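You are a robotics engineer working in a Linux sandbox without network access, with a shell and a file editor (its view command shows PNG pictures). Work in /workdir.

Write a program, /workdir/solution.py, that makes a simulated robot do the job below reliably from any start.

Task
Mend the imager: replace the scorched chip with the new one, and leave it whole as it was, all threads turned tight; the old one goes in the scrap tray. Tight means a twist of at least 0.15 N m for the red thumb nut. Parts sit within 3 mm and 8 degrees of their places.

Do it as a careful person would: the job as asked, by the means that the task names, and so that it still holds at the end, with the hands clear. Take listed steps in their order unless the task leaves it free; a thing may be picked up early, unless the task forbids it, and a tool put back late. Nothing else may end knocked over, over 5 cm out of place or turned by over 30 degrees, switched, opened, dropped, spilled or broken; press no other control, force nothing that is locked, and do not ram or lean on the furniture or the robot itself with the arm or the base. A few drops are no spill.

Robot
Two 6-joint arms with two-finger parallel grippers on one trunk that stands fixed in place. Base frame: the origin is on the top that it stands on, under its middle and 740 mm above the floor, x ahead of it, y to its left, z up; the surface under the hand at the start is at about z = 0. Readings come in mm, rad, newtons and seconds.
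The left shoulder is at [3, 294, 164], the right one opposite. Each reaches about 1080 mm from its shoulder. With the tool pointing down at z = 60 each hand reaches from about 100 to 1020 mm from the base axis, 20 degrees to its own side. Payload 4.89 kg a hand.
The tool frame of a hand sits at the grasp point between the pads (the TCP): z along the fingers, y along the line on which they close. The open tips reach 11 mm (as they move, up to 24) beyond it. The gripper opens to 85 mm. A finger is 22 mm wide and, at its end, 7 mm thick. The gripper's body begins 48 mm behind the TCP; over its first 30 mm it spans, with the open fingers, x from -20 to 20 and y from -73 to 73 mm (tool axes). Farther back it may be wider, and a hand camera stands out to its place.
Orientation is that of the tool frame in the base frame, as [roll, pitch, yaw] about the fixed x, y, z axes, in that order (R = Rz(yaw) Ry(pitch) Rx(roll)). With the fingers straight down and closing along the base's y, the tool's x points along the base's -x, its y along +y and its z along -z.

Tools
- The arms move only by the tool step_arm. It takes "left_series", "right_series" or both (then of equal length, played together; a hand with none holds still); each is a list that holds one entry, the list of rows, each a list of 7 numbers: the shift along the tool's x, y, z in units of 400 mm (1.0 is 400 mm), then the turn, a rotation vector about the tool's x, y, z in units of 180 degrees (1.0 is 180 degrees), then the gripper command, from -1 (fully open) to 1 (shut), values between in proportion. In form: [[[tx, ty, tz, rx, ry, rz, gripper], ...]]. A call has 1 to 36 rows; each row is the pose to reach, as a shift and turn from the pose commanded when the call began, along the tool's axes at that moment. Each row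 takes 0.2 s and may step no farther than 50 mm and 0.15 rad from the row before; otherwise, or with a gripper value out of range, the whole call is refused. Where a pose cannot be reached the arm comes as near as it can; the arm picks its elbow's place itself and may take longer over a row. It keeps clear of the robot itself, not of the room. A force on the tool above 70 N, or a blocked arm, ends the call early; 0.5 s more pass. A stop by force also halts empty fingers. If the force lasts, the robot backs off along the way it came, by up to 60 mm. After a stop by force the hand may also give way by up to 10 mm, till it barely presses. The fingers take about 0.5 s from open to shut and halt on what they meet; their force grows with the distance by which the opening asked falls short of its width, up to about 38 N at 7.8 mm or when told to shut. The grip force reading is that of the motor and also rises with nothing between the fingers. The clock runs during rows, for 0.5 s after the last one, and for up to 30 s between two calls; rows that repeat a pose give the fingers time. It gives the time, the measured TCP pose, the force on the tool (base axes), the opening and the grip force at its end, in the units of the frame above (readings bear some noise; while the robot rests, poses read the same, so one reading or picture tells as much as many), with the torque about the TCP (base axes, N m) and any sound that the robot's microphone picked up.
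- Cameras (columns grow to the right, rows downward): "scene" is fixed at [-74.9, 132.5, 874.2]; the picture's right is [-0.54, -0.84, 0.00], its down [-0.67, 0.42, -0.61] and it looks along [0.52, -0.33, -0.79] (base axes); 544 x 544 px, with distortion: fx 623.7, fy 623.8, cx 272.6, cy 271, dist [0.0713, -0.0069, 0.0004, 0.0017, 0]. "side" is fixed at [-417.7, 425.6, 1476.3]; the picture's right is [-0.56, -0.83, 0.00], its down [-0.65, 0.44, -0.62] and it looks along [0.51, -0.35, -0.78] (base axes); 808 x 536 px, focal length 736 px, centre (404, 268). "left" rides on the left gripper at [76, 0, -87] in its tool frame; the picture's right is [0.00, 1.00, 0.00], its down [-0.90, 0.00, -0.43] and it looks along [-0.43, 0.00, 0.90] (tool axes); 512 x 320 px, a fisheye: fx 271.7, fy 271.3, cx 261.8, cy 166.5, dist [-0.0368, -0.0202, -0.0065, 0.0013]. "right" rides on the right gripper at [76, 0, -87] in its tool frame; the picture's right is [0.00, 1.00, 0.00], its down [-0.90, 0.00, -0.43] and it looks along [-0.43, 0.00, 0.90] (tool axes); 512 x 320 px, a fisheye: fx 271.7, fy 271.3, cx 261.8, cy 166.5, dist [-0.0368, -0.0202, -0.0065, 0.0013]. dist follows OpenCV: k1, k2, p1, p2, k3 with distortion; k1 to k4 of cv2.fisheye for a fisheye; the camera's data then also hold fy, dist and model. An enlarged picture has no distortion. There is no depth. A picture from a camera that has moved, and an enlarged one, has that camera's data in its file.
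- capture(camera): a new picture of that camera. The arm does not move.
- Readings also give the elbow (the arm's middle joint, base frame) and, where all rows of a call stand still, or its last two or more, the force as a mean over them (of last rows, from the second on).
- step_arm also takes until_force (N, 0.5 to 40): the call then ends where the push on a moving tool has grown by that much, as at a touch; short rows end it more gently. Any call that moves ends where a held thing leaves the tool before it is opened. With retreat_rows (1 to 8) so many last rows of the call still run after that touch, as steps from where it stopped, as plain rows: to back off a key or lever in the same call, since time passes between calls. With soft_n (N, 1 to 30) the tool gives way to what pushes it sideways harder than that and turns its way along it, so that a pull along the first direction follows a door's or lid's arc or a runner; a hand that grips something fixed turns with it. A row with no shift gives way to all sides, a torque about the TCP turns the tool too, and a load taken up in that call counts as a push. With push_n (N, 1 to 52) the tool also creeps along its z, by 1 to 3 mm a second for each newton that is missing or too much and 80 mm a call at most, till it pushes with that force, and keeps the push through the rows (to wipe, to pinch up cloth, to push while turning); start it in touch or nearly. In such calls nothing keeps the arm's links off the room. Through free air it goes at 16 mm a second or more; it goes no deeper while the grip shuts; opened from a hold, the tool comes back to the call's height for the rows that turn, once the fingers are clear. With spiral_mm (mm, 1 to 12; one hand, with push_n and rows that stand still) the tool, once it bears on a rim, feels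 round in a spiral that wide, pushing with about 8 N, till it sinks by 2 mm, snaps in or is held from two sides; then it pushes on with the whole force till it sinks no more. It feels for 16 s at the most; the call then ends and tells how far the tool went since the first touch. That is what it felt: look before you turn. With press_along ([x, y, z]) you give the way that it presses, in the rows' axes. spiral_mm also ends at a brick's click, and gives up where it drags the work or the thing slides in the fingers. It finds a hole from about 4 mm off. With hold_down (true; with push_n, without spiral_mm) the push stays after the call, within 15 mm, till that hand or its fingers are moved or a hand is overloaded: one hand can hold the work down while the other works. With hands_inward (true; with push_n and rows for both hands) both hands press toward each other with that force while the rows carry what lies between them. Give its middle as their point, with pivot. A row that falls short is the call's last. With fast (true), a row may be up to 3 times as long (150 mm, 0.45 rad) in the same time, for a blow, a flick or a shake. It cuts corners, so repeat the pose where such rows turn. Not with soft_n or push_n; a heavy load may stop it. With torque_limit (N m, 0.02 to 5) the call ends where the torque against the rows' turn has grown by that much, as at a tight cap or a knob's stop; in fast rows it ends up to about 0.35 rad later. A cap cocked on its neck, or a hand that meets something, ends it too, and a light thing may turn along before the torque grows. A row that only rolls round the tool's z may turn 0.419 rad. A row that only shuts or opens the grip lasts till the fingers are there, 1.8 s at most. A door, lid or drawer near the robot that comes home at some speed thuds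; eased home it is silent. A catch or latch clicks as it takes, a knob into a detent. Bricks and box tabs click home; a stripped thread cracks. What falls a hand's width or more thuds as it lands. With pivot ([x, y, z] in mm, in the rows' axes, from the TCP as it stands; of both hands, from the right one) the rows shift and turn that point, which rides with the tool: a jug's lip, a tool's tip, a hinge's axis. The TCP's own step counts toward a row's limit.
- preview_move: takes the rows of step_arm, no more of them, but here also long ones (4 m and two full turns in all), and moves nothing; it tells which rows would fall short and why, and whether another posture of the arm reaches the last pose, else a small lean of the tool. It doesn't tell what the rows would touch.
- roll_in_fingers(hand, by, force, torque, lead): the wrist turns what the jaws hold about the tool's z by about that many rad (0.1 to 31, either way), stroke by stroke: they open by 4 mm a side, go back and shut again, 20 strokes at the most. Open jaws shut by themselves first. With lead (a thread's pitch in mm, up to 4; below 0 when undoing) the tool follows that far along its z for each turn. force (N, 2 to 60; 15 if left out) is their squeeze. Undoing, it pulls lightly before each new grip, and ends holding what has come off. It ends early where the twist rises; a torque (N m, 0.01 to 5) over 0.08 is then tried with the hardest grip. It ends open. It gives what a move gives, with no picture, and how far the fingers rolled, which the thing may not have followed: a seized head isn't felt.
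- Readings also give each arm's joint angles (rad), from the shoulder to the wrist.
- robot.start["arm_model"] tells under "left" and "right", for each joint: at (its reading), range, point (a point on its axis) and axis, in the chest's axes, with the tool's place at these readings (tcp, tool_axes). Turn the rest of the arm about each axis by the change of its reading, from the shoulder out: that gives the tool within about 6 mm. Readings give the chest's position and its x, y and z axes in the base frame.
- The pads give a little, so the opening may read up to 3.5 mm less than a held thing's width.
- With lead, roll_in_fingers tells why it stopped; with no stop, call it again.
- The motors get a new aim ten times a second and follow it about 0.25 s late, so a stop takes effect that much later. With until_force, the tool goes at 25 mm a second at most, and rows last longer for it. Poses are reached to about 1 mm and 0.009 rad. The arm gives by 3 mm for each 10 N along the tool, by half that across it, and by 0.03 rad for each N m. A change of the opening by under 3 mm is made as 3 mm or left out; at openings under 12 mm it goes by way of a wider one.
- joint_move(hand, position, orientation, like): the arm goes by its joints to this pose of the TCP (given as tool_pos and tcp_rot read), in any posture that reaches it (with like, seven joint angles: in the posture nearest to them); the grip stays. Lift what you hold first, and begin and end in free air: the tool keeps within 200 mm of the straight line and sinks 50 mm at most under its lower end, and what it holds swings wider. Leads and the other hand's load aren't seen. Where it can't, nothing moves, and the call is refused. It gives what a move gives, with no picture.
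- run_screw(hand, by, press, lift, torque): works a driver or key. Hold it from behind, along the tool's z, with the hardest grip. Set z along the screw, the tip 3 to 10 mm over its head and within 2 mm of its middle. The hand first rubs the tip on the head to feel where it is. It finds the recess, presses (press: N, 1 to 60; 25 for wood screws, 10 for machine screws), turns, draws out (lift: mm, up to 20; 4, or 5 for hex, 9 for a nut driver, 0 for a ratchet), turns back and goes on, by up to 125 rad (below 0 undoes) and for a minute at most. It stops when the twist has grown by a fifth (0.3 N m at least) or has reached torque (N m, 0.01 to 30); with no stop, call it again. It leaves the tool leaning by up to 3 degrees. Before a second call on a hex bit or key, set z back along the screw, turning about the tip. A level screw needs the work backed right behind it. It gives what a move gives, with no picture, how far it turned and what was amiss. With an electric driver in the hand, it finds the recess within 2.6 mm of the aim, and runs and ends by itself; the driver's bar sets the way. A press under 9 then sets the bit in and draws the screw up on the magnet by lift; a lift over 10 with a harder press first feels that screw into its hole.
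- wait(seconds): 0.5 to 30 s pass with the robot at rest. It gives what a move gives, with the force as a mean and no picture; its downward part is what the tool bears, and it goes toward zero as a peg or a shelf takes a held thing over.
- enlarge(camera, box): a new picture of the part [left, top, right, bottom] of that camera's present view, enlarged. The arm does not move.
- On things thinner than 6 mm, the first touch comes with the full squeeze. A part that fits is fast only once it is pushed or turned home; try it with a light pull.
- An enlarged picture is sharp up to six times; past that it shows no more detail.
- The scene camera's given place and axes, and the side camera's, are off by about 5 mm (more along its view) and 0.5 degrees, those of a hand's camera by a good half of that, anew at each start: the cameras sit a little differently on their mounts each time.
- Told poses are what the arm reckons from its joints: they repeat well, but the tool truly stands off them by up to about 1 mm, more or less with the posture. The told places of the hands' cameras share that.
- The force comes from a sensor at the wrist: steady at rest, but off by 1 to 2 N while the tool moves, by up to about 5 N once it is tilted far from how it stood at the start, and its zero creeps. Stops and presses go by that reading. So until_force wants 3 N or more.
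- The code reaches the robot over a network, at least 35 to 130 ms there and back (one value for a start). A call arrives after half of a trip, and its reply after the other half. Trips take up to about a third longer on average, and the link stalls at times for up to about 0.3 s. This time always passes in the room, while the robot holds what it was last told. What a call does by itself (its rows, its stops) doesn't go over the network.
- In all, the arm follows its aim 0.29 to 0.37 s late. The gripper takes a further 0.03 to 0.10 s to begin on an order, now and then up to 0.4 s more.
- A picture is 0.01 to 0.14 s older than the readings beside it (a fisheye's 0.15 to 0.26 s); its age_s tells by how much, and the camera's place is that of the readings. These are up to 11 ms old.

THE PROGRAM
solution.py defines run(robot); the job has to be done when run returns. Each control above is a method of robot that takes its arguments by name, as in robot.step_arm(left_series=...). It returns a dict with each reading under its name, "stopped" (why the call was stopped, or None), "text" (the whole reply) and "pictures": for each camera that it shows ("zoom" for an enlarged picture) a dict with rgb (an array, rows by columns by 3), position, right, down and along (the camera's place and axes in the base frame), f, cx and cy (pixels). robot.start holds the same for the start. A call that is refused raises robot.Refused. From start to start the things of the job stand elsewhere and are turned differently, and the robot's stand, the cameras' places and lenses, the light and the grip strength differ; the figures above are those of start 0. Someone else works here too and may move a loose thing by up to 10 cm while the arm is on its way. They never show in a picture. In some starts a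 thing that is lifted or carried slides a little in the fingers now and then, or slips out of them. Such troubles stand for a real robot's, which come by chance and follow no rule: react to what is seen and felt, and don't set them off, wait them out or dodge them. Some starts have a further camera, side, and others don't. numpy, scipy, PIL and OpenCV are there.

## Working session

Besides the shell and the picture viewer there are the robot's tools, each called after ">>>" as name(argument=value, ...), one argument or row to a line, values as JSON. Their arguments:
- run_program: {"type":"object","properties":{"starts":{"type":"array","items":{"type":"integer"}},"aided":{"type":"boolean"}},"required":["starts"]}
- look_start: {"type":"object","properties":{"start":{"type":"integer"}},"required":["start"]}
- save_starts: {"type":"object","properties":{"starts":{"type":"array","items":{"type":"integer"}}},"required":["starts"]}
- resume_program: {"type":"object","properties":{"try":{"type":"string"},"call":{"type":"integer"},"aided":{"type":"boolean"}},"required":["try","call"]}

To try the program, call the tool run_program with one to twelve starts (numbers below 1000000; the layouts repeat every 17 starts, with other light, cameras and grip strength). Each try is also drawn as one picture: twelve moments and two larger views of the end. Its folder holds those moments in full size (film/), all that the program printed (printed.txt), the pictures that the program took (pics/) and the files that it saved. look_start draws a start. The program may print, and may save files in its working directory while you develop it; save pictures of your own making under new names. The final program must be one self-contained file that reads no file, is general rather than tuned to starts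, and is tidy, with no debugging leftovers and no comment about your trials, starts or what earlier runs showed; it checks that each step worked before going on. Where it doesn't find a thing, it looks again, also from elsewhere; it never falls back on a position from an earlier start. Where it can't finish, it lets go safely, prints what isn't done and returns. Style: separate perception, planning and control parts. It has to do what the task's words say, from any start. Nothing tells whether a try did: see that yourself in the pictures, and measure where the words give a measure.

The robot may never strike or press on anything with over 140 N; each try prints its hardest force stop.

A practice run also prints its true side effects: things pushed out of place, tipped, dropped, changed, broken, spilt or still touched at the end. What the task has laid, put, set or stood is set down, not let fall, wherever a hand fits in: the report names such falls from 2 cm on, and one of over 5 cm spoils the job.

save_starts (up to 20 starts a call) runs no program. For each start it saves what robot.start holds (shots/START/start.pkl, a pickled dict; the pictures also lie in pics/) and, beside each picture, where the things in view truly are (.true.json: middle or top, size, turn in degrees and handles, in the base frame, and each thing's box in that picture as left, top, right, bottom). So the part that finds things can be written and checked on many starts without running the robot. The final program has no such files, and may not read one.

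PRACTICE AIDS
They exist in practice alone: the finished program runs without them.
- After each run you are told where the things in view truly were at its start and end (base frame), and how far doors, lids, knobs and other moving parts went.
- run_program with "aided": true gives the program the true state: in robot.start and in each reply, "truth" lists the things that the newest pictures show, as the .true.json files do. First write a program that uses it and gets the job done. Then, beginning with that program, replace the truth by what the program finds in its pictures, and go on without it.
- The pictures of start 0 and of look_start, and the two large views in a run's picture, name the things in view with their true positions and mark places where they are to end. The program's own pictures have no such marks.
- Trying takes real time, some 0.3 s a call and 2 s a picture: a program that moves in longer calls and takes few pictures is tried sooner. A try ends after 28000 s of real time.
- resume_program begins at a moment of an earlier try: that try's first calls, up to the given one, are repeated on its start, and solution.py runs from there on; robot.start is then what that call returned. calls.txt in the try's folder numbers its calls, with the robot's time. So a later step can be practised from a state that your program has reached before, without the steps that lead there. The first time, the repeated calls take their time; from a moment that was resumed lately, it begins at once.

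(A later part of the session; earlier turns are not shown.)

>>> run_program(
  starts=[1,18,35,52,69,86,103,120,137,154,171,188],
  aided=true,
)

```text
start 1: the program ran to its end; ended at 88 s after 64 calls; force stops 0; side effects: none; picture: runs/008_start1/film.png
truly, at the start (base frame, mm): new chip middle [344.0, -358.0, 5.0], turned -83.0 degrees; chip driver board middle [171.0, -112.0, 76.0], turned -45.0 degrees; backing plate middle [171.0, -112.0, 76.0], turned -45.0 degrees; finned chip cooler middle [171.0, -112.0, 90.0], turned -45.0 degrees; red thumb nut middle [145.0, -86.0, 101.0], turned -45.0 degrees; red thumb nut middle [197.0, -138.0, 101.0], turned -45.0 degrees; scrap tray top [378.0, -237.0, 4.0], turned -45.0 degrees; imager leaflet middle [363.0, 44.0, 133.0], turned -52.0 degrees; scrap tray middle [378.0, -237.0, 13.0], turned -45.0 degrees
truly, at the end (base frame, mm): new chip middle [350.0, -480.0, 5.0], turned -88.0 degrees; chip driver board middle [171.0, -112.0, 76.0], turned -45.0 degrees; backing plate middle [171.0, -112.0, 76.0], turned -45.0 degrees; finned chip cooler middle [171.0, -112.0, 90.0], turned -45.0 degrees; red thumb nut middle [145.0, -86.0, 101.0], turned -45.0 degrees; red thumb nut middle [197.0, -138.0, 101.0], turned -45.0 degrees; scrap tray top [378.0, -237.0, 4.0], turned -45.0 degrees; chip carrier middle [276.0, -311.0, 6.0], turned -45.0 degrees; scrap tray middle [378.0, -237.0, 13.0], turned -45.0 degrees; imager leaflet middle [363.0, 44.0, 133.0], turned -52.0 degrees
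first 3.5 hand [ 379.3 -400.3  300.6] 180 gap 85.2 chip ([344.0, -358.0, 5.0], -83.0, 0)  []
lift 13.8 hand [ 343.3 -357.5  130.2] -83 gap 0.0 chip ([318.0, -429.0, 5.0], -88.0, 0)  []
lift 24.4 hand [ 317.4 -428.7  130.3] -88 gap 32.1 chip ([318.0, -429.0, 109.0], -88.0, 0)  []
carry 27.1 hand [ 429.6 -399.5  129.9] -88 gap 32.1 chip ([430.0, -400.0, 109.0], -88.0, 0)  []
lift 42.0 hand [ 429.6 -399.6  129.9] -88 gap 32.1 chip ([429.0, -400.0, 109.0], -88.0, 0)  []
carry 44.7 hand [ 349.8 -479.8  130.6] -88 gap 32.1 chip ([350.0, -480.0, 110.0], -88.0, 0)  []
lift 59.8 hand [ 350.1 -479.5  129.9] -88 gap 32.1 chip ([350.0, -479.0, 108.0], -88.0, 0)  []
carry 62.5 hand [ 430.8 -399.3  129.7] -88 gap 32.1 chip ([431.0, -399.0, 108.0], -88.0, 0)  []
lift 77.6 hand [ 429.2 -400.   130.3] -88 gap 32.1 chip ([429.0, -400.0, 109.0], -88.0, 0)  []
carry 80.3 hand [ 350.3 -480.3  129.4] -88 gap 32.1 chip ([350.0, -480.0, 108.0], -88.0, 0)  []

start 18: the program ran to its end; ended at 86 s after 66 calls; force stops 0; side effects: none; picture: runs/008_start18/film.png
truly, at the start (base frame, mm): new chip middle [344.0, -358.0, 5.0], turned -83.0 degrees; chip driver board middle [171.0, -112.0, 76.0], turned -45.0 degrees; backing plate middle [171.0, -112.0, 76.0], turned -45.0 degrees; finned chip cooler middle [171.0, -112.0, 90.0], turned -45.0 degrees; red thumb nut middle [145.0, -86.0, 101.0], turned -45.0 degrees; red thumb nut middle [197.0, -138.0, 101.0], turned -45.0 degrees; scrap tray top [378.0, -237.0, 4.0], turned -45.0 degrees; imager leaflet middle [363.0, 44.0, 133.0], turned -52.0 degrees; scrap tray middle [378.0, -237.0, 13.0], turned -45.0 degrees; chip carrier middle [276.0, -311.0, 6.0], turned -45.0 degrees
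truly, at the end (base frame, mm): new chip middle [350.0, -480.0, 5.0], turned -83.0 degrees; chip driver board middle [171.0, -112.0, 76.0], turned -45.0 degrees; backing plate middle [171.0, -112.0, 76.0], turned -45.0 degrees; finned chip cooler middle [171.0, -112.0, 90.0], turned -45.0 degrees; red thumb nut middle [145.0, -86.0, 101.0], turned -45.0 degrees; red thumb nut middle [197.0, -138.0, 101.0], turned -45.0 degrees; scrap tray top [378.0, -237.0, 4.0], turned -45.0 degrees; chip carrier middle [276.0, -311.0, 6.0], turned -45.0 degrees; scrap tray middle [378.0, -237.0, 13.0], turned -45.0 degrees; imager leaflet middle [363.0, 44.0, 133.0], turned -52.0 degrees
first 3.4 hand [ 379.8 -399.7  300.1] 180 gap 85.2 chip ([344.0, -358.0, 5.0], -83.0, 0)  []
lift 13.1 hand [ 343.4 -358.1  130. ] -83 gap 32.0 chip ([344.0, -358.0, 109.0], -83.0, 0)  []
carry 15.4 hand [ 349.7 -466.3  130.3] -83 gap 0.0 chip ([348.0, -442.0, 5.0], -83.0, 0) stopped in row 9 (right hand): the held thing left the tool; the commanded pose is now the measured one ['heard: thud']
lift 25.4 hand [ 347.3 -441.9  130.3] -83 gap 32.0 chip ([347.0, -441.0, 109.0], -83.0, 0)  []
carry 27.8 hand [ 429.7 -400.   130.2] -83 gap 32.0 chip ([430.0, -399.0, 109.0], -83.0, 0)  []
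lift 42.1 hand [ 429.7 -398.5  129.9] -83 gap 32.0 chip ([430.0, -399.0, 109.0], -83.0, 0)  []
carry 44.7 hand [ 349.6 -478.9  130.2] -83 gap 32.0 chip ([350.0, -480.0, 109.0], -83.0, 0)  []
lift 59.2 hand [ 349.9 -479.8  130.2] -83 gap 32.0 chip ([350.0, -480.0, 109.0], -83.0, 0)  []
carry 61.9 hand [ 429.9 -399.7  129.3] -83 gap 32.0 chip ([430.0, -400.0, 108.0], -83.0, 0)  []
lift 76.4 hand [ 429.9 -399.9  130.4] -83 gap 32.0 chip ([430.0, -400.0, 109.0], -83.0, 0)  []
carry 79.0 hand [ 349.3 -479.7  130.1] -83 gap 32.0 chip ([350.0, -480.0, 109.0], -83.0, 0)  []

start 35: the program ran to its end; ended at 96 s after 68 calls; force stops 0; side effects: none; picture: runs/008_start35/film.png
truly, at the start (base frame, mm): new chip middle [344.0, -358.0, 5.0], turned -83.0 degrees; chip driver board middle [171.0, -112.0, 76.0], turned -45.0 degrees; backing plate middle [171.0, -112.0, 76.0], turned -45.0 degrees; finned chip cooler middle [171.0, -112.0, 90.0], turned -45.0 degrees; red thumb nut middle [145.0, -86.0, 101.0], turned -45.0 degrees; red thumb nut middle [197.0, -138.0, 101.0], turned -45.0 degrees; scrap tray top [378.0, -237.0, 4.0], turned -45.0 degrees; imager leaflet middle [363.0, 44.0, 133.0], turned -52.0 degrees; scrap tray middle [378.0, -237.0, 13.0], turned -45.0 degrees
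truly, at the end (base frame, mm): new chip middle [350.0, -481.0, 5.0], turned -83.0 degrees; chip driver board middle [171.0, -112.0, 76.0], turned -45.0 degrees; backing plate middle [171.0, -112.0, 76.0], turned -45.0 degrees; finned chip cooler middle [171.0, -112.0, 90.0], turned -45.0 degrees; red thumb nut middle [145.0, -86.0, 101.0], turned -45.0 degrees; red thumb nut middle [197.0, -138.0, 101.0], turned -45.0 degrees; scrap tray top [378.0, -237.0, 4.0], turned -45.0 degrees; chip carrier middle [276.0, -311.0, 6.0], turned -45.0 degrees; scrap tray middle [378.0, -237.0, 13.0], turned -45.0 degrees; imager leaflet middle [363.0, 44.0, 133.0], turned -52.0 degrees
first 3.2 hand [ 379.6 -400.   299.4] 180 gap 85.2 chip ([344.0, -358.0, 5.0], -83.0, 0)  []
lift 13.2 hand [ 343.7 -358.1  129.7] -83 gap 32.0 chip ([344.0, -358.0, 109.0], -83.0, 0)  []
carry 16.1 hand [ 350.4 -480.5  129.7] -83 gap 32.0 chip ([350.0, -480.0, 109.0], -83.0, 0)  []
lift 31.2 hand [ 349.4 -480.7  129.3] -83 gap 32.0 chip ([349.0, -481.0, 109.0], -83.0, 0)  []
carry 33.9 hand [ 430.2 -399.6  129.9] -83 gap 32.0 chip ([430.0, -400.0, 109.0], -83.0, 0)  []
lift 49.0 hand [ 430.4 -399.7  130.4] -83 gap 32.0 chip ([430.0, -400.0, 109.0], -83.0, 0)  []
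carry 51.7 hand [ 349.8 -480.   130.8] -83 gap 32.0 chip ([350.0, -480.0, 109.0], -83.0, 0)  []
lift 67.2 hand [ 349.2 -479.5  129.6] -83 gap 32.0 chip ([349.0, -480.0, 109.0], -83.0, 0)  []
carry 70.0 hand [ 430.  -399.6  129.9] -83 gap 32.0 chip ([430.0, -400.0, 109.0], -83.0, 0)  []
lift 85.1 hand [ 429.4 -399.4  130.2] -83 gap 32.0 chip ([430.0, -400.0, 109.0], -83.0, 0)  []
carry 87.8 hand [ 349.4 -479.7  130.2] -83 gap 32.0 chip ([349.0, -481.0, 109.0], -83.0, 0)  []

start 52: the program ran to its end; ended at 97 s after 68 calls; force stops 0; side effects: none; picture: runs/008_start52/film.png
truly, at the start (base frame, mm): new chip middle [344.0, -358.0, 5.0], turned -83.0 degrees; chip driver board middle [171.0, -112.0, 76.0], turned -45.0 degrees; backing plate middle [171.0, -112.0, 76.0], turned -45.0 degrees; finned chip cooler middle [171.0, -112.0, 90.0], turned -45.0 degrees; red thumb nut middle [145.0, -86.0, 101.0], turned -45.0 degrees; red thumb nut middle [197.0, -138.0, 101.0], turned -45.0 degrees; scrap tray top [378.0, -237.0, 4.0], turned -45.0 degrees; imager leaflet middle [363.0, 44.0, 133.0], turned -52.0 degrees; scrap tray middle [378.0, -237.0, 13.0], turned -45.0 degrees; chip carrier middle [276.0, -311.0, 6.0], turned -45.0 degrees
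truly, at the end (base frame, mm): new chip middle [350.0, -481.0, 5.0], turned -83.0 degrees; chip driver board middle [171.0, -112.0, 76.0], turned -45.0 degrees; backing plate middle [171.0, -112.0, 76.0], turned -45.0 degrees; finned chip cooler middle [171.0, -112.0, 90.0], turned -45.0 degrees; red thumb nut middle [145.0, -86.0, 101.0], turned -45.0 degrees; red thumb nut middle [197.0, -138.0, 101.0], turned -45.0 degrees; scrap tray top [378.0, -237.0, 4.0], turned -45.0 degrees; chip carrier middle [276.0, -311.0, 6.0], turned -45.0 degrees; scrap tray middle [378.0, -237.0, 13.0], turned -45.0 degrees; imager leaflet middle [363.0, 44.0, 133.0], turned -52.0 degrees
first 3.0 hand [ 380.1 -399.8  299.9] -180 gap 85.2 chip ([344.0, -358.0, 5.0], -83.0, 0)  []
lift 13.3 hand [ 344.4 -357.3  130.1] -83 gap 31.9 chip ([344.0, -358.0, 109.0], -83.0, 0)  []
carry 16.3 hand [ 350.5 -479.6  130. ] -83 gap 31.9 chip ([350.0, -481.0, 109.0], -83.0, 0)  []
lift 31.6 hand [ 349.5 -480.5  130.2] -83 gap 31.9 chip ([349.0, -480.0, 109.0], -83.0, 0)  []
carry 34.3 hand [ 430.  -399.7  130.4] -83 gap 31.9 chip ([430.0, -400.0, 109.0], -83.0, 0)  []
lift 49.6 hand [ 429.7 -399.5  130.2] -83 gap 31.9 chip ([430.0, -399.0, 109.0], -83.0, 0)  []
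carry 52.4 hand [ 349.3 -479.8  129.7] -83 gap 31.9 chip ([349.0, -480.0, 109.0], -83.0, 0)  []
lift 68.4 hand [ 348.4 -478.8  130.1] -83 gap 31.9 chip ([349.0, -480.0, 109.0], -83.0, 0)  []
carry 71.1 hand [ 429.9 -399.1  130. ] -83 gap 31.9 chip ([430.0, -400.0, 109.0], -83.0, 0)  []
lift 86.6 hand [ 429.9 -400.2  129.8] -83 gap 31.9 chip ([430.0, -401.0, 109.0], -83.0, 0)  []
carry 89.4 hand [ 350.4 -480.4  130.5] -83 gap 31.9 chip ([350.0, -481.0, 110.0], -83.0, 0)  []

start 69: the program ran to its end; ended at 93 s after 68 calls; force stops 0; side effects: none; picture: runs/008_start69/film.png
truly, at the start (base frame, mm): new chip middle [344.0, -358.0, 5.0], turned -83.0 degrees; chip driver board middle [171.0, -112.0, 76.0], turned -45.0 degrees; backing plate middle [171.0, -112.0, 76.0], turned -45.0 degrees; finned chip cooler middle [171.0, -112.0, 90.0], turned -45.0 degrees; red thumb nut middle [145.0, -86.0, 101.0], turned -45.0 degrees; red thumb nut middle [197.0, -138.0, 101.0], turned -45.0 degrees; scorched chip middle [171.0, -112.0, 57.0], turned -45.0 degrees; scrap tray top [378.0, -237.0, 4.0], turned -45.0 degrees; imager leaflet middle [363.0, 44.0, 133.0], turned -52.0 degrees; scrap tray middle [378.0, -237.0, 13.0], turned -45.0 degrees; chip carrier middle [276.0, -311.0, 6.0], turned -45.0 degrees
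truly, at the end (base frame, mm): new chip middle [350.0, -480.0, 5.0], turned -83.0 degrees; chip driver board middle [171.0, -112.0, 76.0], turned -45.0 degrees; backing plate middle [171.0, -112.0, 76.0], turned -45.0 degrees; finned chip cooler middle [171.0, -112.0, 90.0], turned -45.0 degrees; red thumb nut middle [145.0, -86.0, 101.0], turned -45.0 degrees; red thumb nut middle [197.0, -138.0, 101.0], turned -45.0 degrees; scorched chip middle [171.0, -112.0, 57.0], turned -45.0 degrees; scrap tray top [378.0, -237.0, 4.0], turned -45.0 degrees; chip carrier middle [276.0, -311.0, 6.0], turned -45.0 degrees; imager leaflet middle [363.0, 44.0, 133.0], turned -52.0 degrees; scrap tray middle [378.0, -237.0, 13.0], turned -45.0 degrees
first 3.1 hand [ 380.3 -399.9  300. ] -180 gap 85.2 chip ([344.0, -358.0, 5.0], -83.0, 0)  []
lift 13.0 hand [ 344.2 -358.2  130.5] -83 gap 32.1 chip ([344.0, -358.0, 109.0], -83.0, 0)  []
carry 15.8 hand [ 350.3 -479.7  130.3] -83 gap 32.1 chip ([351.0, -480.0, 109.0], -83.0, 0)  []
lift 30.7 hand [ 350.8 -480.2  129.5] -83 gap 32.1 chip ([351.0, -480.0, 109.0], -83.0, 0)  []
carry 33.4 hand [ 430.5 -399.5  129.3] -83 gap 32.1 chip ([431.0, -400.0, 109.0], -83.0, 0)  []
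lift 48.3 hand [ 429.  -399.5  130. ] -83 gap 32.1 chip ([429.0, -400.0, 109.0], -83.0, 0)  []
carry 51.0 hand [ 349.3 -480.3  130.2] -83 gap 32.1 chip ([350.0, -481.0, 109.0], -83.0, 0)  []
lift 65.7 hand [ 349.6 -480.4  130. ] -83 gap 32.1 chip ([350.0, -481.0, 109.0], -83.0, 0)  []
carry 68.4 hand [ 431.  -399.7  129.8] -83 gap 32.1 chip ([431.0, -400.0, 109.0], -83.0, 0)  []
lift 83.2 hand [ 431.5 -399.9  130.5] -83 gap 32.1 chip ([432.0, -400.0, 110.0], -83.0, 0)  []
carry 85.9 hand [ 349.6 -480.4  130.5] -83 gap 32.1 chip ([350.0, -480.0, 110.0], -83.0, 0)  []

start 86: the program ran to its end; ended at 92 s after 68 calls; force stops 0; side effects: none; picture: runs/008_start86/film.png
truly, at the start (base frame, mm): new chip middle [344.0, -358.0, 5.0], turned -83.0 degrees; chip driver board middle [171.0, -112.0, 76.0], turned -45.0 degrees; backing plate middle [171.0, -112.0, 76.0], turned -45.0 degrees; finned chip cooler middle [171.0, -112.0, 90.0], turned -45.0 degrees; red thumb nut middle [145.0, -86.0, 101.0], turned -45.0 degrees; red thumb nut middle [197.0, -138.0, 101.0], turned -45.0 degrees; scrap tray top [378.0, -237.0, 4.0], turned -45.0 degrees; imager leaflet middle [363.0, 44.0, 133.0], turned -52.0 degrees; chip carrier middle [276.0, -311.0, 6.0], turned -45.0 degrees; scrap tray middle [378.0, -237.0, 13.0], turned -45.0 degrees
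truly, at the end (base frame, mm): new chip middle [349.0, -480.0, 5.0], turned -83.0 degrees; chip driver board middle [171.0, -112.0, 76.0], turned -45.0 degrees; backing plate middle [171.0, -112.0, 76.0], turned -45.0 degrees; finned chip cooler middle [171.0, -112.0, 90.0], turned -45.0 degrees; red thumb nut middle [145.0, -86.0, 101.0], turned -45.0 degrees; red thumb nut middle [197.0, -138.0, 101.0], turned -45.0 degrees; scrap tray top [378.0, -237.0, 4.0], turned -45.0 degrees; chip carrier middle [276.0, -311.0, 6.0], turned -45.0 degrees; scrap tray middle [378.0, -237.0, 13.0], turned -45.0 degrees; imager leaflet middle [363.0, 44.0, 133.0], turned -52.0 degrees
first 2.7 hand [ 379.9 -399.4  299.8] 180 gap 85.3 chip ([344.0, -358.0, 5.0], -83.0, 0)  []
lift 12.7 hand [ 343.4 -357.5  129.9] -83 gap 31.9 chip ([343.0, -358.0, 109.0], -83.0, 0)  []
carry 15.4 hand [ 349.8 -479.8  129.7] -83 gap 31.9 chip ([349.0, -480.0, 109.0], -83.0, 0)  []
lift 30.3 hand [ 350.  -479.8  130.1] -83 gap 31.9 chip ([350.0, -481.0, 108.0], -83.0, 0)  []
carry 32.9 hand [ 430.  -399.6  129.9] -83 gap 31.9 chip ([430.0, -401.0, 108.0], -83.0, 0)  []
lift 47.5 hand [ 429.6 -401.4  130.3] -83 gap 31.9 chip ([429.0, -400.0, 109.0], -82.0, 0)  []
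carry 50.1 hand [ 349.6 -480.3  130.1] -83 gap 31.9 chip ([349.0, -479.0, 109.0], -82.0, 0)  []
lift 64.7 hand [ 348.9 -479.2  130.4] -83 gap 31.9 chip ([349.0, -480.0, 109.0], -83.0, 0)  []
carry 67.2 hand [ 429.7 -399.8  129.5] -83 gap 31.9 chip ([429.0, -400.0, 108.0], -83.0, 0)  []
lift 81.7 hand [ 429.1 -400.7  130.1] -83 gap 31.9 chip ([429.0, -401.0, 109.0], -83.0, 0)  []
carry 84.3 hand [ 349.1 -479.4  130.2] -83 gap 31.9 chip ([349.0, -479.0, 109.0], -83.0, 0)  []

start 103: the program ran to its end; ended at 90 s after 68 calls; force stops 0; side effects: none; picture: runs/008_start103/film.png
truly, at the start (base frame, mm): new chip middle [344.0, -358.0, 5.0], turned -83.0 degrees; chip driver board middle [171.0, -112.0, 76.0], turned -45.0 degrees; backing plate middle [171.0, -112.0, 76.0], turned -45.0 degrees; finned chip cooler middle [171.0, -112.0, 90.0], turned -45.0 degrees; red thumb nut middle [145.0, -86.0, 101.0], turned -45.0 degrees; red thumb nut middle [197.0, -138.0, 101.0], turned -45.0 degrees; scrap tray top [378.0, -237.0, 4.0], turned -45.0 degrees; imager leaflet middle [363.0, 44.0, 133.0], turned -52.0 degrees; scrap tray middle [378.0, -237.0, 13.0], turned -45.0 degrees; chip carrier middle [276.0, -311.0, 6.0], turned -45.0 degrees
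truly, at the end (base frame, mm): new chip middle [350.0, -480.0, 5.0], turned -83.0 degrees; chip driver board middle [171.0, -112.0, 76.0], turned -45.0 degrees; backing plate middle [171.0, -112.0, 76.0], turned -45.0 degrees; finned chip cooler middle [171.0, -112.0, 90.0], turned -45.0 degrees; red thumb nut middle [145.0, -86.0, 101.0], turned -45.0 degrees; red thumb nut middle [197.0, -138.0, 101.0], turned -45.0 degrees; scrap tray top [378.0, -237.0, 4.0], turned -45.0 degrees; chip carrier middle [276.0, -311.0, 6.0], turned -45.0 degrees; imager leaflet middle [363.0, 44.0, 133.0], turned -52.0 degrees; scrap tray middle [378.0, -237.0, 13.0], turned -45.0 degrees
first 3.2 hand [ 380.1 -400.3  299.8] -180 gap 85.3 chip ([344.0, -358.0, 5.0], -83.0, 0)  []
lift 12.6 hand [ 343.7 -357.6  130. ] -83 gap 32.1 chip ([344.0, -358.0, 109.0], -83.0, 0)  []
carry 15.4 hand [ 350.3 -479.8  129.7] -83 gap 32.1 chip ([350.0, -480.0, 108.0], -83.0, 0)  []
lift 29.4 hand [ 350.3 -479.3  130.1] -83 gap 32.1 chip ([350.0, -480.0, 109.0], -83.0, 0)  []
carry 32.0 hand [ 430.4 -399.9  129.8] -83 gap 32.1 chip ([430.0, -401.0, 109.0], -83.0, 0)  []
lift 46.2 hand [ 429.7 -401.   130.2] -83 gap 32.1 chip ([430.0, -402.0, 109.0], -83.0, 0)  []
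carry 48.8 hand [ 350.1 -480.4  130.3] -83 gap 32.1 chip ([350.0, -481.0, 109.0], -83.0, 0)  []
lift 62.9 hand [ 349.6 -480.8  129.9] -83 gap 32.1 chip ([350.0, -481.0, 108.0], -83.0, 0)  []
carry 65.5 hand [ 429.7 -400.5  130.3] -83 gap 32.1 chip ([430.0, -401.0, 109.0], -83.0, 0)  []
lift 80.1 hand [ 429.6 -400.5  130.3] -83 gap 32.1 chip ([430.0, -401.0, 109.0], -83.0, 0)  []
carry 82.7 hand [ 349.9 -479.8  130.2] -83 gap 32.1 chip ([350.0, -480.0, 109.0], -83.0, 0)  []

start 120: the program ran to its end; ended at 92 s after 68 calls; force stops 0; side effects: none; picture: runs/008_start120/film.png
truly, at the start (base frame, mm): new chip middle [344.0, -358.0, 5.0], turned -83.0 degrees; chip driver board middle [171.0, -112.0, 76.0], turned -45.0 degrees; backing plate middle [171.0, -112.0, 76.0], turned -45.0 degrees; finned chip cooler middle [171.0, -112.0, 90.0], turned -45.0 degrees; red thumb nut middle [145.0, -86.0, 101.0], turned -45.0 degrees; red thumb nut middle [197.0, -138.0, 101.0], turned -45.0 degrees; scrap tray top [378.0, -237.0, 4.0], turned -45.0 degrees; imager leaflet middle [363.0, 44.0, 133.0], turned -52.0 degrees; scrap tray middle [378.0, -237.0, 13.0], turned -45.0 degrees; chip carrier middle [276.0, -311.0, 6.0], turned -45.0 degrees
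truly, at the end (base frame, mm): new chip middle [350.0, -480.0, 5.0], turned -83.0 degrees; chip driver board middle [171.0, -112.0, 76.0], turned -45.0 degrees; backing plate middle [171.0, -112.0, 76.0], turned -45.0 degrees; finned chip cooler middle [171.0, -112.0, 90.0], turned -45.0 degrees; red thumb nut middle [145.0, -86.0, 101.0], turned -45.0 degrees; red thumb nut middle [197.0, -138.0, 101.0], turned -45.0 degrees; scrap tray top [378.0, -237.0, 4.0], turned -45.0 degrees; chip carrier middle [276.0, -311.0, 6.0], turned -45.0 degrees; imager leaflet middle [363.0, 44.0, 133.0], turned -52.0 degrees; scrap tray middle [378.0, -237.0, 13.0], turned -45.0 degrees
first 3.1 hand [ 379.5 -399.7  299.9] 180 gap 85.3 chip ([344.0, -358.0, 5.0], -83.0, 0)  []
lift 12.7 hand [ 343.3 -357.9  129.7] -83 gap 31.9 chip ([344.0, -358.0, 109.0], -83.0, 0)  []
carry 15.5 hand [ 349.4 -480.5  130.2] -83 gap 31.9 chip ([350.0, -481.0, 109.0], -83.0, 0)  []
lift 30.2 hand [ 350.  -480.6  130.1] -83 gap 31.9 chip ([350.0, -481.0, 109.0], -83.0, 0)  []
carry 32.9 hand [ 430.  -399.8  130. ] -83 gap 31.9 chip ([430.0, -400.0, 109.0], -83.0, 0)  []
lift 47.7 hand [ 431.  -400.   129.9] -83 gap 31.9 chip ([431.0, -400.0, 109.0], -83.0, 0)  []
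carry 50.3 hand [ 350.4 -479.8  129.7] -83 gap 31.9 chip ([351.0, -480.0, 108.0], -83.0, 0)  []
lift 64.8 hand [ 349.7 -479.3  129.9] -83 gap 31.9 chip ([350.0, -480.0, 109.0], -83.0, 0)  []
carry 67.5 hand [ 430.  -399.5  129.9] -83 gap 31.9 chip ([431.0, -400.0, 109.0], -83.0, 0)  []
lift 82.1 hand [ 430.7 -400.1  130. ] -83 gap 31.9 chip ([431.0, -400.0, 109.0], -83.0, 0)  []
carry 84.7 hand [ 350.2 -480.   130.7] -83 gap 31.9 chip ([351.0, -480.0, 110.0], -83.0, 0)  []

start 137: the program ran to its end; ended at 95 s after 68 calls; force stops 0; side effects: none; picture: runs/008_start137/film.png
truly, at the start (base frame, mm): new chip middle [344.0, -358.0, 5.0], turned -83.0 degrees; chip driver board middle [171.0, -112.0, 76.0], turned -45.0 degrees; backing plate middle [171.0, -112.0, 76.0], turned -45.0 degrees; finned chip cooler middle [171.0, -112.0, 90.0], turned -45.0 degrees; red thumb nut middle [145.0, -86.0, 101.0], turned -45.0 degrees; red thumb nut middle [197.0, -138.0, 101.0], turned -45.0 degrees; scrap tray top [378.0, -237.0, 4.0], turned -45.0 degrees; imager leaflet middle [363.0, 44.0, 133.0], turned -52.0 degrees; chip carrier middle [276.0, -311.0, 6.0], turned -45.0 degrees; scrap tray middle [378.0, -237.0, 13.0], turned -45.0 degrees
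truly, at the end (base frame, mm): new chip middle [349.0, -480.0, 5.0], turned -83.0 degrees; chip driver board middle [171.0, -112.0, 76.0], turned -45.0 degrees; backing plate middle [171.0, -112.0, 76.0], turned -45.0 degrees; finned chip cooler middle [171.0, -112.0, 90.0], turned -45.0 degrees; red thumb nut middle [145.0, -86.0, 101.0], turned -45.0 degrees; red thumb nut middle [197.0, -138.0, 101.0], turned -45.0 degrees; scrap tray top [378.0, -237.0, 4.0], turned -45.0 degrees; chip carrier middle [276.0, -311.0, 6.0], turned -45.0 degrees; scrap tray middle [378.0, -237.0, 13.0], turned -45.0 degrees; imager leaflet middle [363.0, 44.0, 133.0], turned -52.0 degrees
first 3.5 hand [ 379.9 -400.5  300. ] 180 gap 85.1 chip ([344.0, -358.0, 5.0], -83.0, 0)  []
lift 13.5 hand [ 343.4 -358.3  129.8] -83 gap 32.0 chip ([343.0, -358.0, 108.0], -83.0, 0)  []
carry 16.4 hand [ 350.  -480.7  130. ] -83 gap 32.0 chip ([350.0, -481.0, 109.0], -83.0, 0)  []
lift 31.5 hand [ 349.2 -480.5  129.7] -83 gap 32.0 chip ([349.0, -481.0, 109.0], -83.0, 0)  []
carry 34.2 hand [ 429.2 -399.6  129.5] -83 gap 32.0 chip ([429.0, -400.0, 109.0], -83.0, 0)  []
lift 49.0 hand [ 428.4 -399.4  129.8] -83 gap 32.0 chip ([428.0, -401.0, 109.0], -83.0, 0)  []
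carry 51.7 hand [ 350.1 -479.8  130.1] -83 gap 32.0 chip ([350.0, -481.0, 109.0], -83.0, 0)  []
lift 66.8 hand [ 349.8 -481.   130. ] -83 gap 32.0 chip ([350.0, -481.0, 109.0], -83.0, 0)  []
carry 69.5 hand [ 430.2 -399.9  129.5] -83 gap 32.0 chip ([430.0, -400.0, 109.0], -83.0, 0)  []
lift 84.6 hand [ 429.5 -400.2  130.1] -83 gap 32.0 chip ([429.0, -400.0, 109.0], -83.0, 0)  []
carry 87.3 hand [ 349.6 -480.1  129.7] -83 gap 32.0 chip ([350.0, -480.0, 109.0], -83.0, 0)  []

start 154: the program ran to its end; ended at 88 s after 68 calls; force stops 0; side effects: none; picture: runs/008_start154/film.png
truly, at the start (base frame, mm): new chip middle [344.0, -358.0, 5.0], turned -83.0 degrees; chip driver board middle [171.0, -112.0, 76.0], turned -45.0 degrees; backing plate middle [171.0, -112.0, 76.0], turned -45.0 degrees; finned chip cooler middle [171.0, -112.0, 90.0], turned -45.0 degrees; red thumb nut middle [145.0, -86.0, 101.0], turned -45.0 degrees; red thumb nut middle [197.0, -138.0, 101.0], turned -45.0 degrees; scrap tray top [378.0, -237.0, 4.0], turned -45.0 degrees; imager leaflet middle [363.0, 44.0, 133.0], turned -52.0 degrees; scrap tray middle [378.0, -237.0, 13.0], turned -45.0 degrees; chip carrier middle [276.0, -311.0, 6.0], turned -45.0 degrees
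truly, at the end (base frame, mm): new chip middle [350.0, -481.0, 5.0], turned -83.0 degrees; chip driver board middle [171.0, -112.0, 76.0], turned -45.0 degrees; backing plate middle [171.0, -112.0, 76.0], turned -45.0 degrees; finned chip cooler middle [171.0, -112.0, 90.0], turned -45.0 degrees; red thumb nut middle [145.0, -86.0, 101.0], turned -45.0 degrees; red thumb nut middle [197.0, -138.0, 101.0], turned -45.0 degrees; scrap tray top [378.0, -237.0, 4.0], turned -45.0 degrees; chip carrier middle [276.0, -311.0, 6.0], turned -45.0 degrees; imager leaflet middle [363.0, 44.0, 133.0], turned -52.0 degrees; scrap tray middle [378.0, -237.0, 13.0], turned -45.0 degrees
first 2.8 hand [ 379.6 -399.9  299.7] 180 gap 85.1 chip ([344.0, -358.0, 5.0], -83.0, 0)  []
lift 12.3 hand [ 343.4 -357.9  130.5] -83 gap 31.9 chip ([343.0, -358.0, 109.0], -83.0, 0)  []
carry 15.1 hand [ 349.4 -480.3  129.8] -83 gap 31.9 chip ([350.0, -480.0, 109.0], -83.0, 0)  []
lift 28.9 hand [ 350.4 -479.6  130.6] -83 gap 31.9 chip ([351.0, -480.0, 110.0], -83.0, 0)  []
carry 31.5 hand [ 430.  -399.2  129.7] -83 gap 31.9 chip ([430.0, -399.0, 109.0], -83.0, 0)  []
lift 45.6 hand [ 430.2 -399.9  130.2] -83 gap 31.9 chip ([430.0, -400.0, 109.0], -83.0, 0)  []
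carry 48.1 hand [ 350.1 -480.   129.7] -83 gap 31.9 chip ([350.0, -480.0, 108.0], -83.0, 0)  []
lift 62.1 hand [ 349.3 -479.6  130.6] -83 gap 31.9 chip ([350.0, -480.0, 109.0], -83.0, 0)  []
carry 64.7 hand [ 429.3 -399.4  130.2] -83 gap 31.9 chip ([430.0, -400.0, 109.0], -83.0, 0)  []
lift 78.7 hand [ 430.3 -399.9  129.9] -83 gap 31.9 chip ([431.0, -400.0, 109.0], -83.0, 0)  []
carry 81.2 hand [ 350.6 -480.1  130.1] -83 gap 31.9 chip ([351.0, -480.0, 109.0], -83.0, 0)  []

start 171: the program ran to its end; ended at 90 s after 68 calls; force stops 0; side effects: none; picture: runs/008_start171/film.png
truly, at the start (base frame, mm): new chip middle [344.0, -358.0, 5.0], turned -83.0 degrees; chip driver board middle [171.0, -112.0, 76.0], turned -45.0 degrees; backing plate middle [171.0, -112.0, 76.0], turned -45.0 degrees; finned chip cooler middle [171.0, -112.0, 90.0], turned -45.0 degrees; red thumb nut middle [145.0, -86.0, 101.0], turned -45.0 degrees; red thumb nut middle [197.0, -138.0, 101.0], turned -45.0 degrees; scrap tray top [378.0, -237.0, 4.0], turned -45.0 degrees; imager leaflet middle [363.0, 44.0, 133.0], turned -52.0 degrees; scrap tray middle [378.0, -237.0, 13.0], turned -45.0 degrees; chip carrier middle [276.0, -311.0, 6.0], turned -45.0 degrees
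truly, at the end (base frame, mm): new chip middle [350.0, -480.0, 5.0], turned -83.0 degrees; chip driver board middle [171.0, -112.0, 76.0], turned -45.0 degrees; backing plate middle [171.0, -112.0, 76.0], turned -45.0 degrees; finned chip cooler middle [171.0, -112.0, 90.0], turned -45.0 degrees; red thumb nut middle [145.0, -86.0, 101.0], turned -45.0 degrees; red thumb nut middle [197.0, -138.0, 101.0], turned -45.0 degrees; scrap tray top [378.0, -237.0, 4.0], turned -45.0 degrees; chip carrier middle [276.0, -311.0, 6.0], turned -45.0 degrees; imager leaflet middle [363.0, 44.0, 133.0], turned -52.0 degrees; scrap tray middle [378.0, -237.0, 13.0], turned -45.0 degrees
first 2.9 hand [ 379.8 -400.   299.9] 180 gap 85.0 chip ([344.0, -358.0, 5.0], -83.0, 0)  []
lift 12.3 hand [ 343.4 -358.   129.5] -83 gap 32.0 chip ([344.0, -358.0, 109.0], -83.0, 0)  []
carry 15.1 hand [ 349.5 -480.3  129.7] -83 gap 32.0 chip ([350.0, -480.0, 109.0], -83.0, 0)  []
lift 29.4 hand [ 349.5 -479.3  130.2] -83 gap 32.0 chip ([350.0, -480.0, 109.0], -83.0, 0)  []
carry 31.9 hand [ 429.2 -399.2  129.9] -83 gap 32.0 chip ([429.0, -400.0, 108.0], -83.0, 0)  []
lift 46.2 hand [ 429.9 -400.5  130.2] -83 gap 32.0 chip ([430.0, -400.0, 109.0], -83.0, 0)  []
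carry 48.7 hand [ 349.9 -480.2  129.9] -83 gap 32.0 chip ([350.0, -480.0, 109.0], -83.0, 0)  []
lift 63.3 hand [ 349.4 -480.9  130.1] -83 gap 32.0 chip ([350.0, -481.0, 109.0], -83.0, 0)  []
carry 65.8 hand [ 429.7 -399.6  129.7] -83 gap 32.0 chip ([430.0, -400.0, 109.0], -83.0, 0)  []
lift 80.1 hand [ 430.6 -400.   129.9] -83 gap 32.0 chip ([431.0, -400.0, 109.0], -83.0, 0)  []
carry 82.7 hand [ 350.1 -479.9  130.6] -83 gap 32.0 chip ([351.0, -480.0, 110.0], -83.0, 0)  []

start 188: the program ran to its end; ended at 93 s after 68 calls; force stops 0; side effects: none; picture: runs/008_start188/film.png
truly, at the start (base frame, mm): new chip middle [344.0, -358.0, 5.0], turned -83.0 degrees; chip driver board middle [171.0, -112.0, 76.0], turned -45.0 degrees; backing plate middle [171.0, -112.0, 76.0], turned -45.0 degrees; finned chip cooler middle [171.0, -112.0, 90.0], turned -45.0 degrees; red thumb nut middle [145.0, -86.0, 101.0], turned -45.0 degrees; red thumb nut middle [197.0, -138.0, 101.0], turned -45.0 degrees; scrap tray top [378.0, -237.0, 4.0], turned -45.0 degrees; imager leaflet middle [363.0, 44.0, 133.0], turned -52.0 degrees; scrap tray middle [378.0, -237.0, 13.0], turned -45.0 degrees; chip carrier middle [276.0, -311.0, 6.0], turned -45.0 degrees
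truly, at the end (base frame, mm): new chip middle [350.0, -480.0, 5.0], turned -83.0 degrees; chip driver board middle [171.0, -112.0, 76.0], turned -45.0 degrees; backing plate middle [171.0, -112.0, 76.0], turned -45.0 degrees; finned chip cooler middle [171.0, -112.0, 90.0], turned -45.0 degrees; red thumb nut middle [145.0, -86.0, 101.0], turned -45.0 degrees; red thumb nut middle [197.0, -138.0, 101.0], turned -45.0 degrees; scrap tray top [378.0, -237.0, 4.0], turned -45.0 degrees; chip carrier middle [276.0, -311.0, 6.0], turned -45.0 degrees; scrap tray middle [378.0, -237.0, 13.0], turned -45.0 degrees; imager leaflet middle [363.0, 44.0, 133.0], turned -52.0 degrees
first 2.9 hand [ 379.6 -400.2  299.6] 180 gap 85.3 chip ([344.0, -358.0, 5.0], -83.0, 0)  []
lift 12.9 hand [ 344.  -357.3  130.2] -83 gap 32.0 chip ([344.0, -359.0, 109.0], -83.0, 0)  []
carry 15.8 hand [ 349.9 -479.5  130.1] -83 gap 32.0 chip ([350.0, -481.0, 109.0], -83.0, 0)  []
lift 30.4 hand [ 350.2 -481.   130.1] -83 gap 32.0 chip ([350.0, -481.0, 109.0], -83.0, 0)  []
carry 33.1 hand [ 430.1 -400.1  129.6] -83 gap 32.0 chip ([430.0, -400.0, 108.0], -83.0, 0)  []
lift 47.9 hand [ 429.6 -399.6  130.1] -83 gap 32.0 chip ([430.0, -400.0, 109.0], -83.0, 0)  []
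carry 50.5 hand [ 350.  -480.   129.8] -83 gap 32.0 chip ([350.0, -480.0, 109.0], -83.0, 0)  []
lift 65.2 hand [ 349.6 -480.   129.9] -83 gap 32.0 chip ([350.0, -480.0, 109.0], -83.0, 0)  []
carry 67.9 hand [ 429.6 -399.9  129.9] -83 gap 32.0 chip ([430.0, -400.0, 108.0], -83.0, 0)  []
lift 82.9 hand [ 429.1 -399.7  130.3] -83 gap 32.0 chip ([429.0, -400.0, 109.0], -83.0, 0)  []
carry 85.6 hand [ 349.9 -480.6  129.2] -83 gap 32.0 chip ([350.0, -481.0, 108.0], -83.0, 0)  []
```

```bash
cd /workdir; cat > dev/meas.py <<'E'
import pickle, numpy as np, cv2
def load(run): return pickle.load(open(f'/workdir/runs/{run}/snaps.pkl','rb'))
def rect(pic,z,c=(342,-100),yaw=-np.pi/2,W=200,H=150,s=4):
    u,v=np.meshgrid((np.arange(W*s)+.5)/s-W/2,H/2-(np.arange(H*s)+.5)/s)
    P=np.stack([c[0]+np.cos(yaw)*u-np.sin(yaw)*v,c[1]+np.sin(yaw)*u+np.cos(yaw)*v,u*0+z],-1)-pic['position']
    d=P@pic['along']
    im=cv2.remap(pic['rgb'],(pic['f']*(P@pic['right'])/d+pic['cx']).astype('f4'),(pic['f']*(P@pic['down'])/d+pic['cy']).astype('f4'),cv2.INTER_CUBIC)
    for x in range(-W//2,W//2+1,10):
        for y in range(-70,71,10):
            cv2.circle(im,(int((x+W/2)*s),int((H/2-y)*s)),2 if x%50==0 and y%50==0 else 1,(255,0,255),-1)
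    cv2.putText(im,f'z={z}',(5,15),0,.5,(255,255,0))
    return im
if __name__=='__main__':
    A=load('006_start0'); B=load('005_start0')
    ims=[rect(B[0]['pic'],5),rect(A[17]['pic'],52),rect(A[2]['pic'],72),rect(B[0]['pic'],100)]
    cv2.imwrite('/tmp/a.png',np.vstack([np.hstack(ims[:2]),np.hstack(ims[2:])])[...,::-1])
E
python3 dev/meas.py
```

```text
(no output)
```

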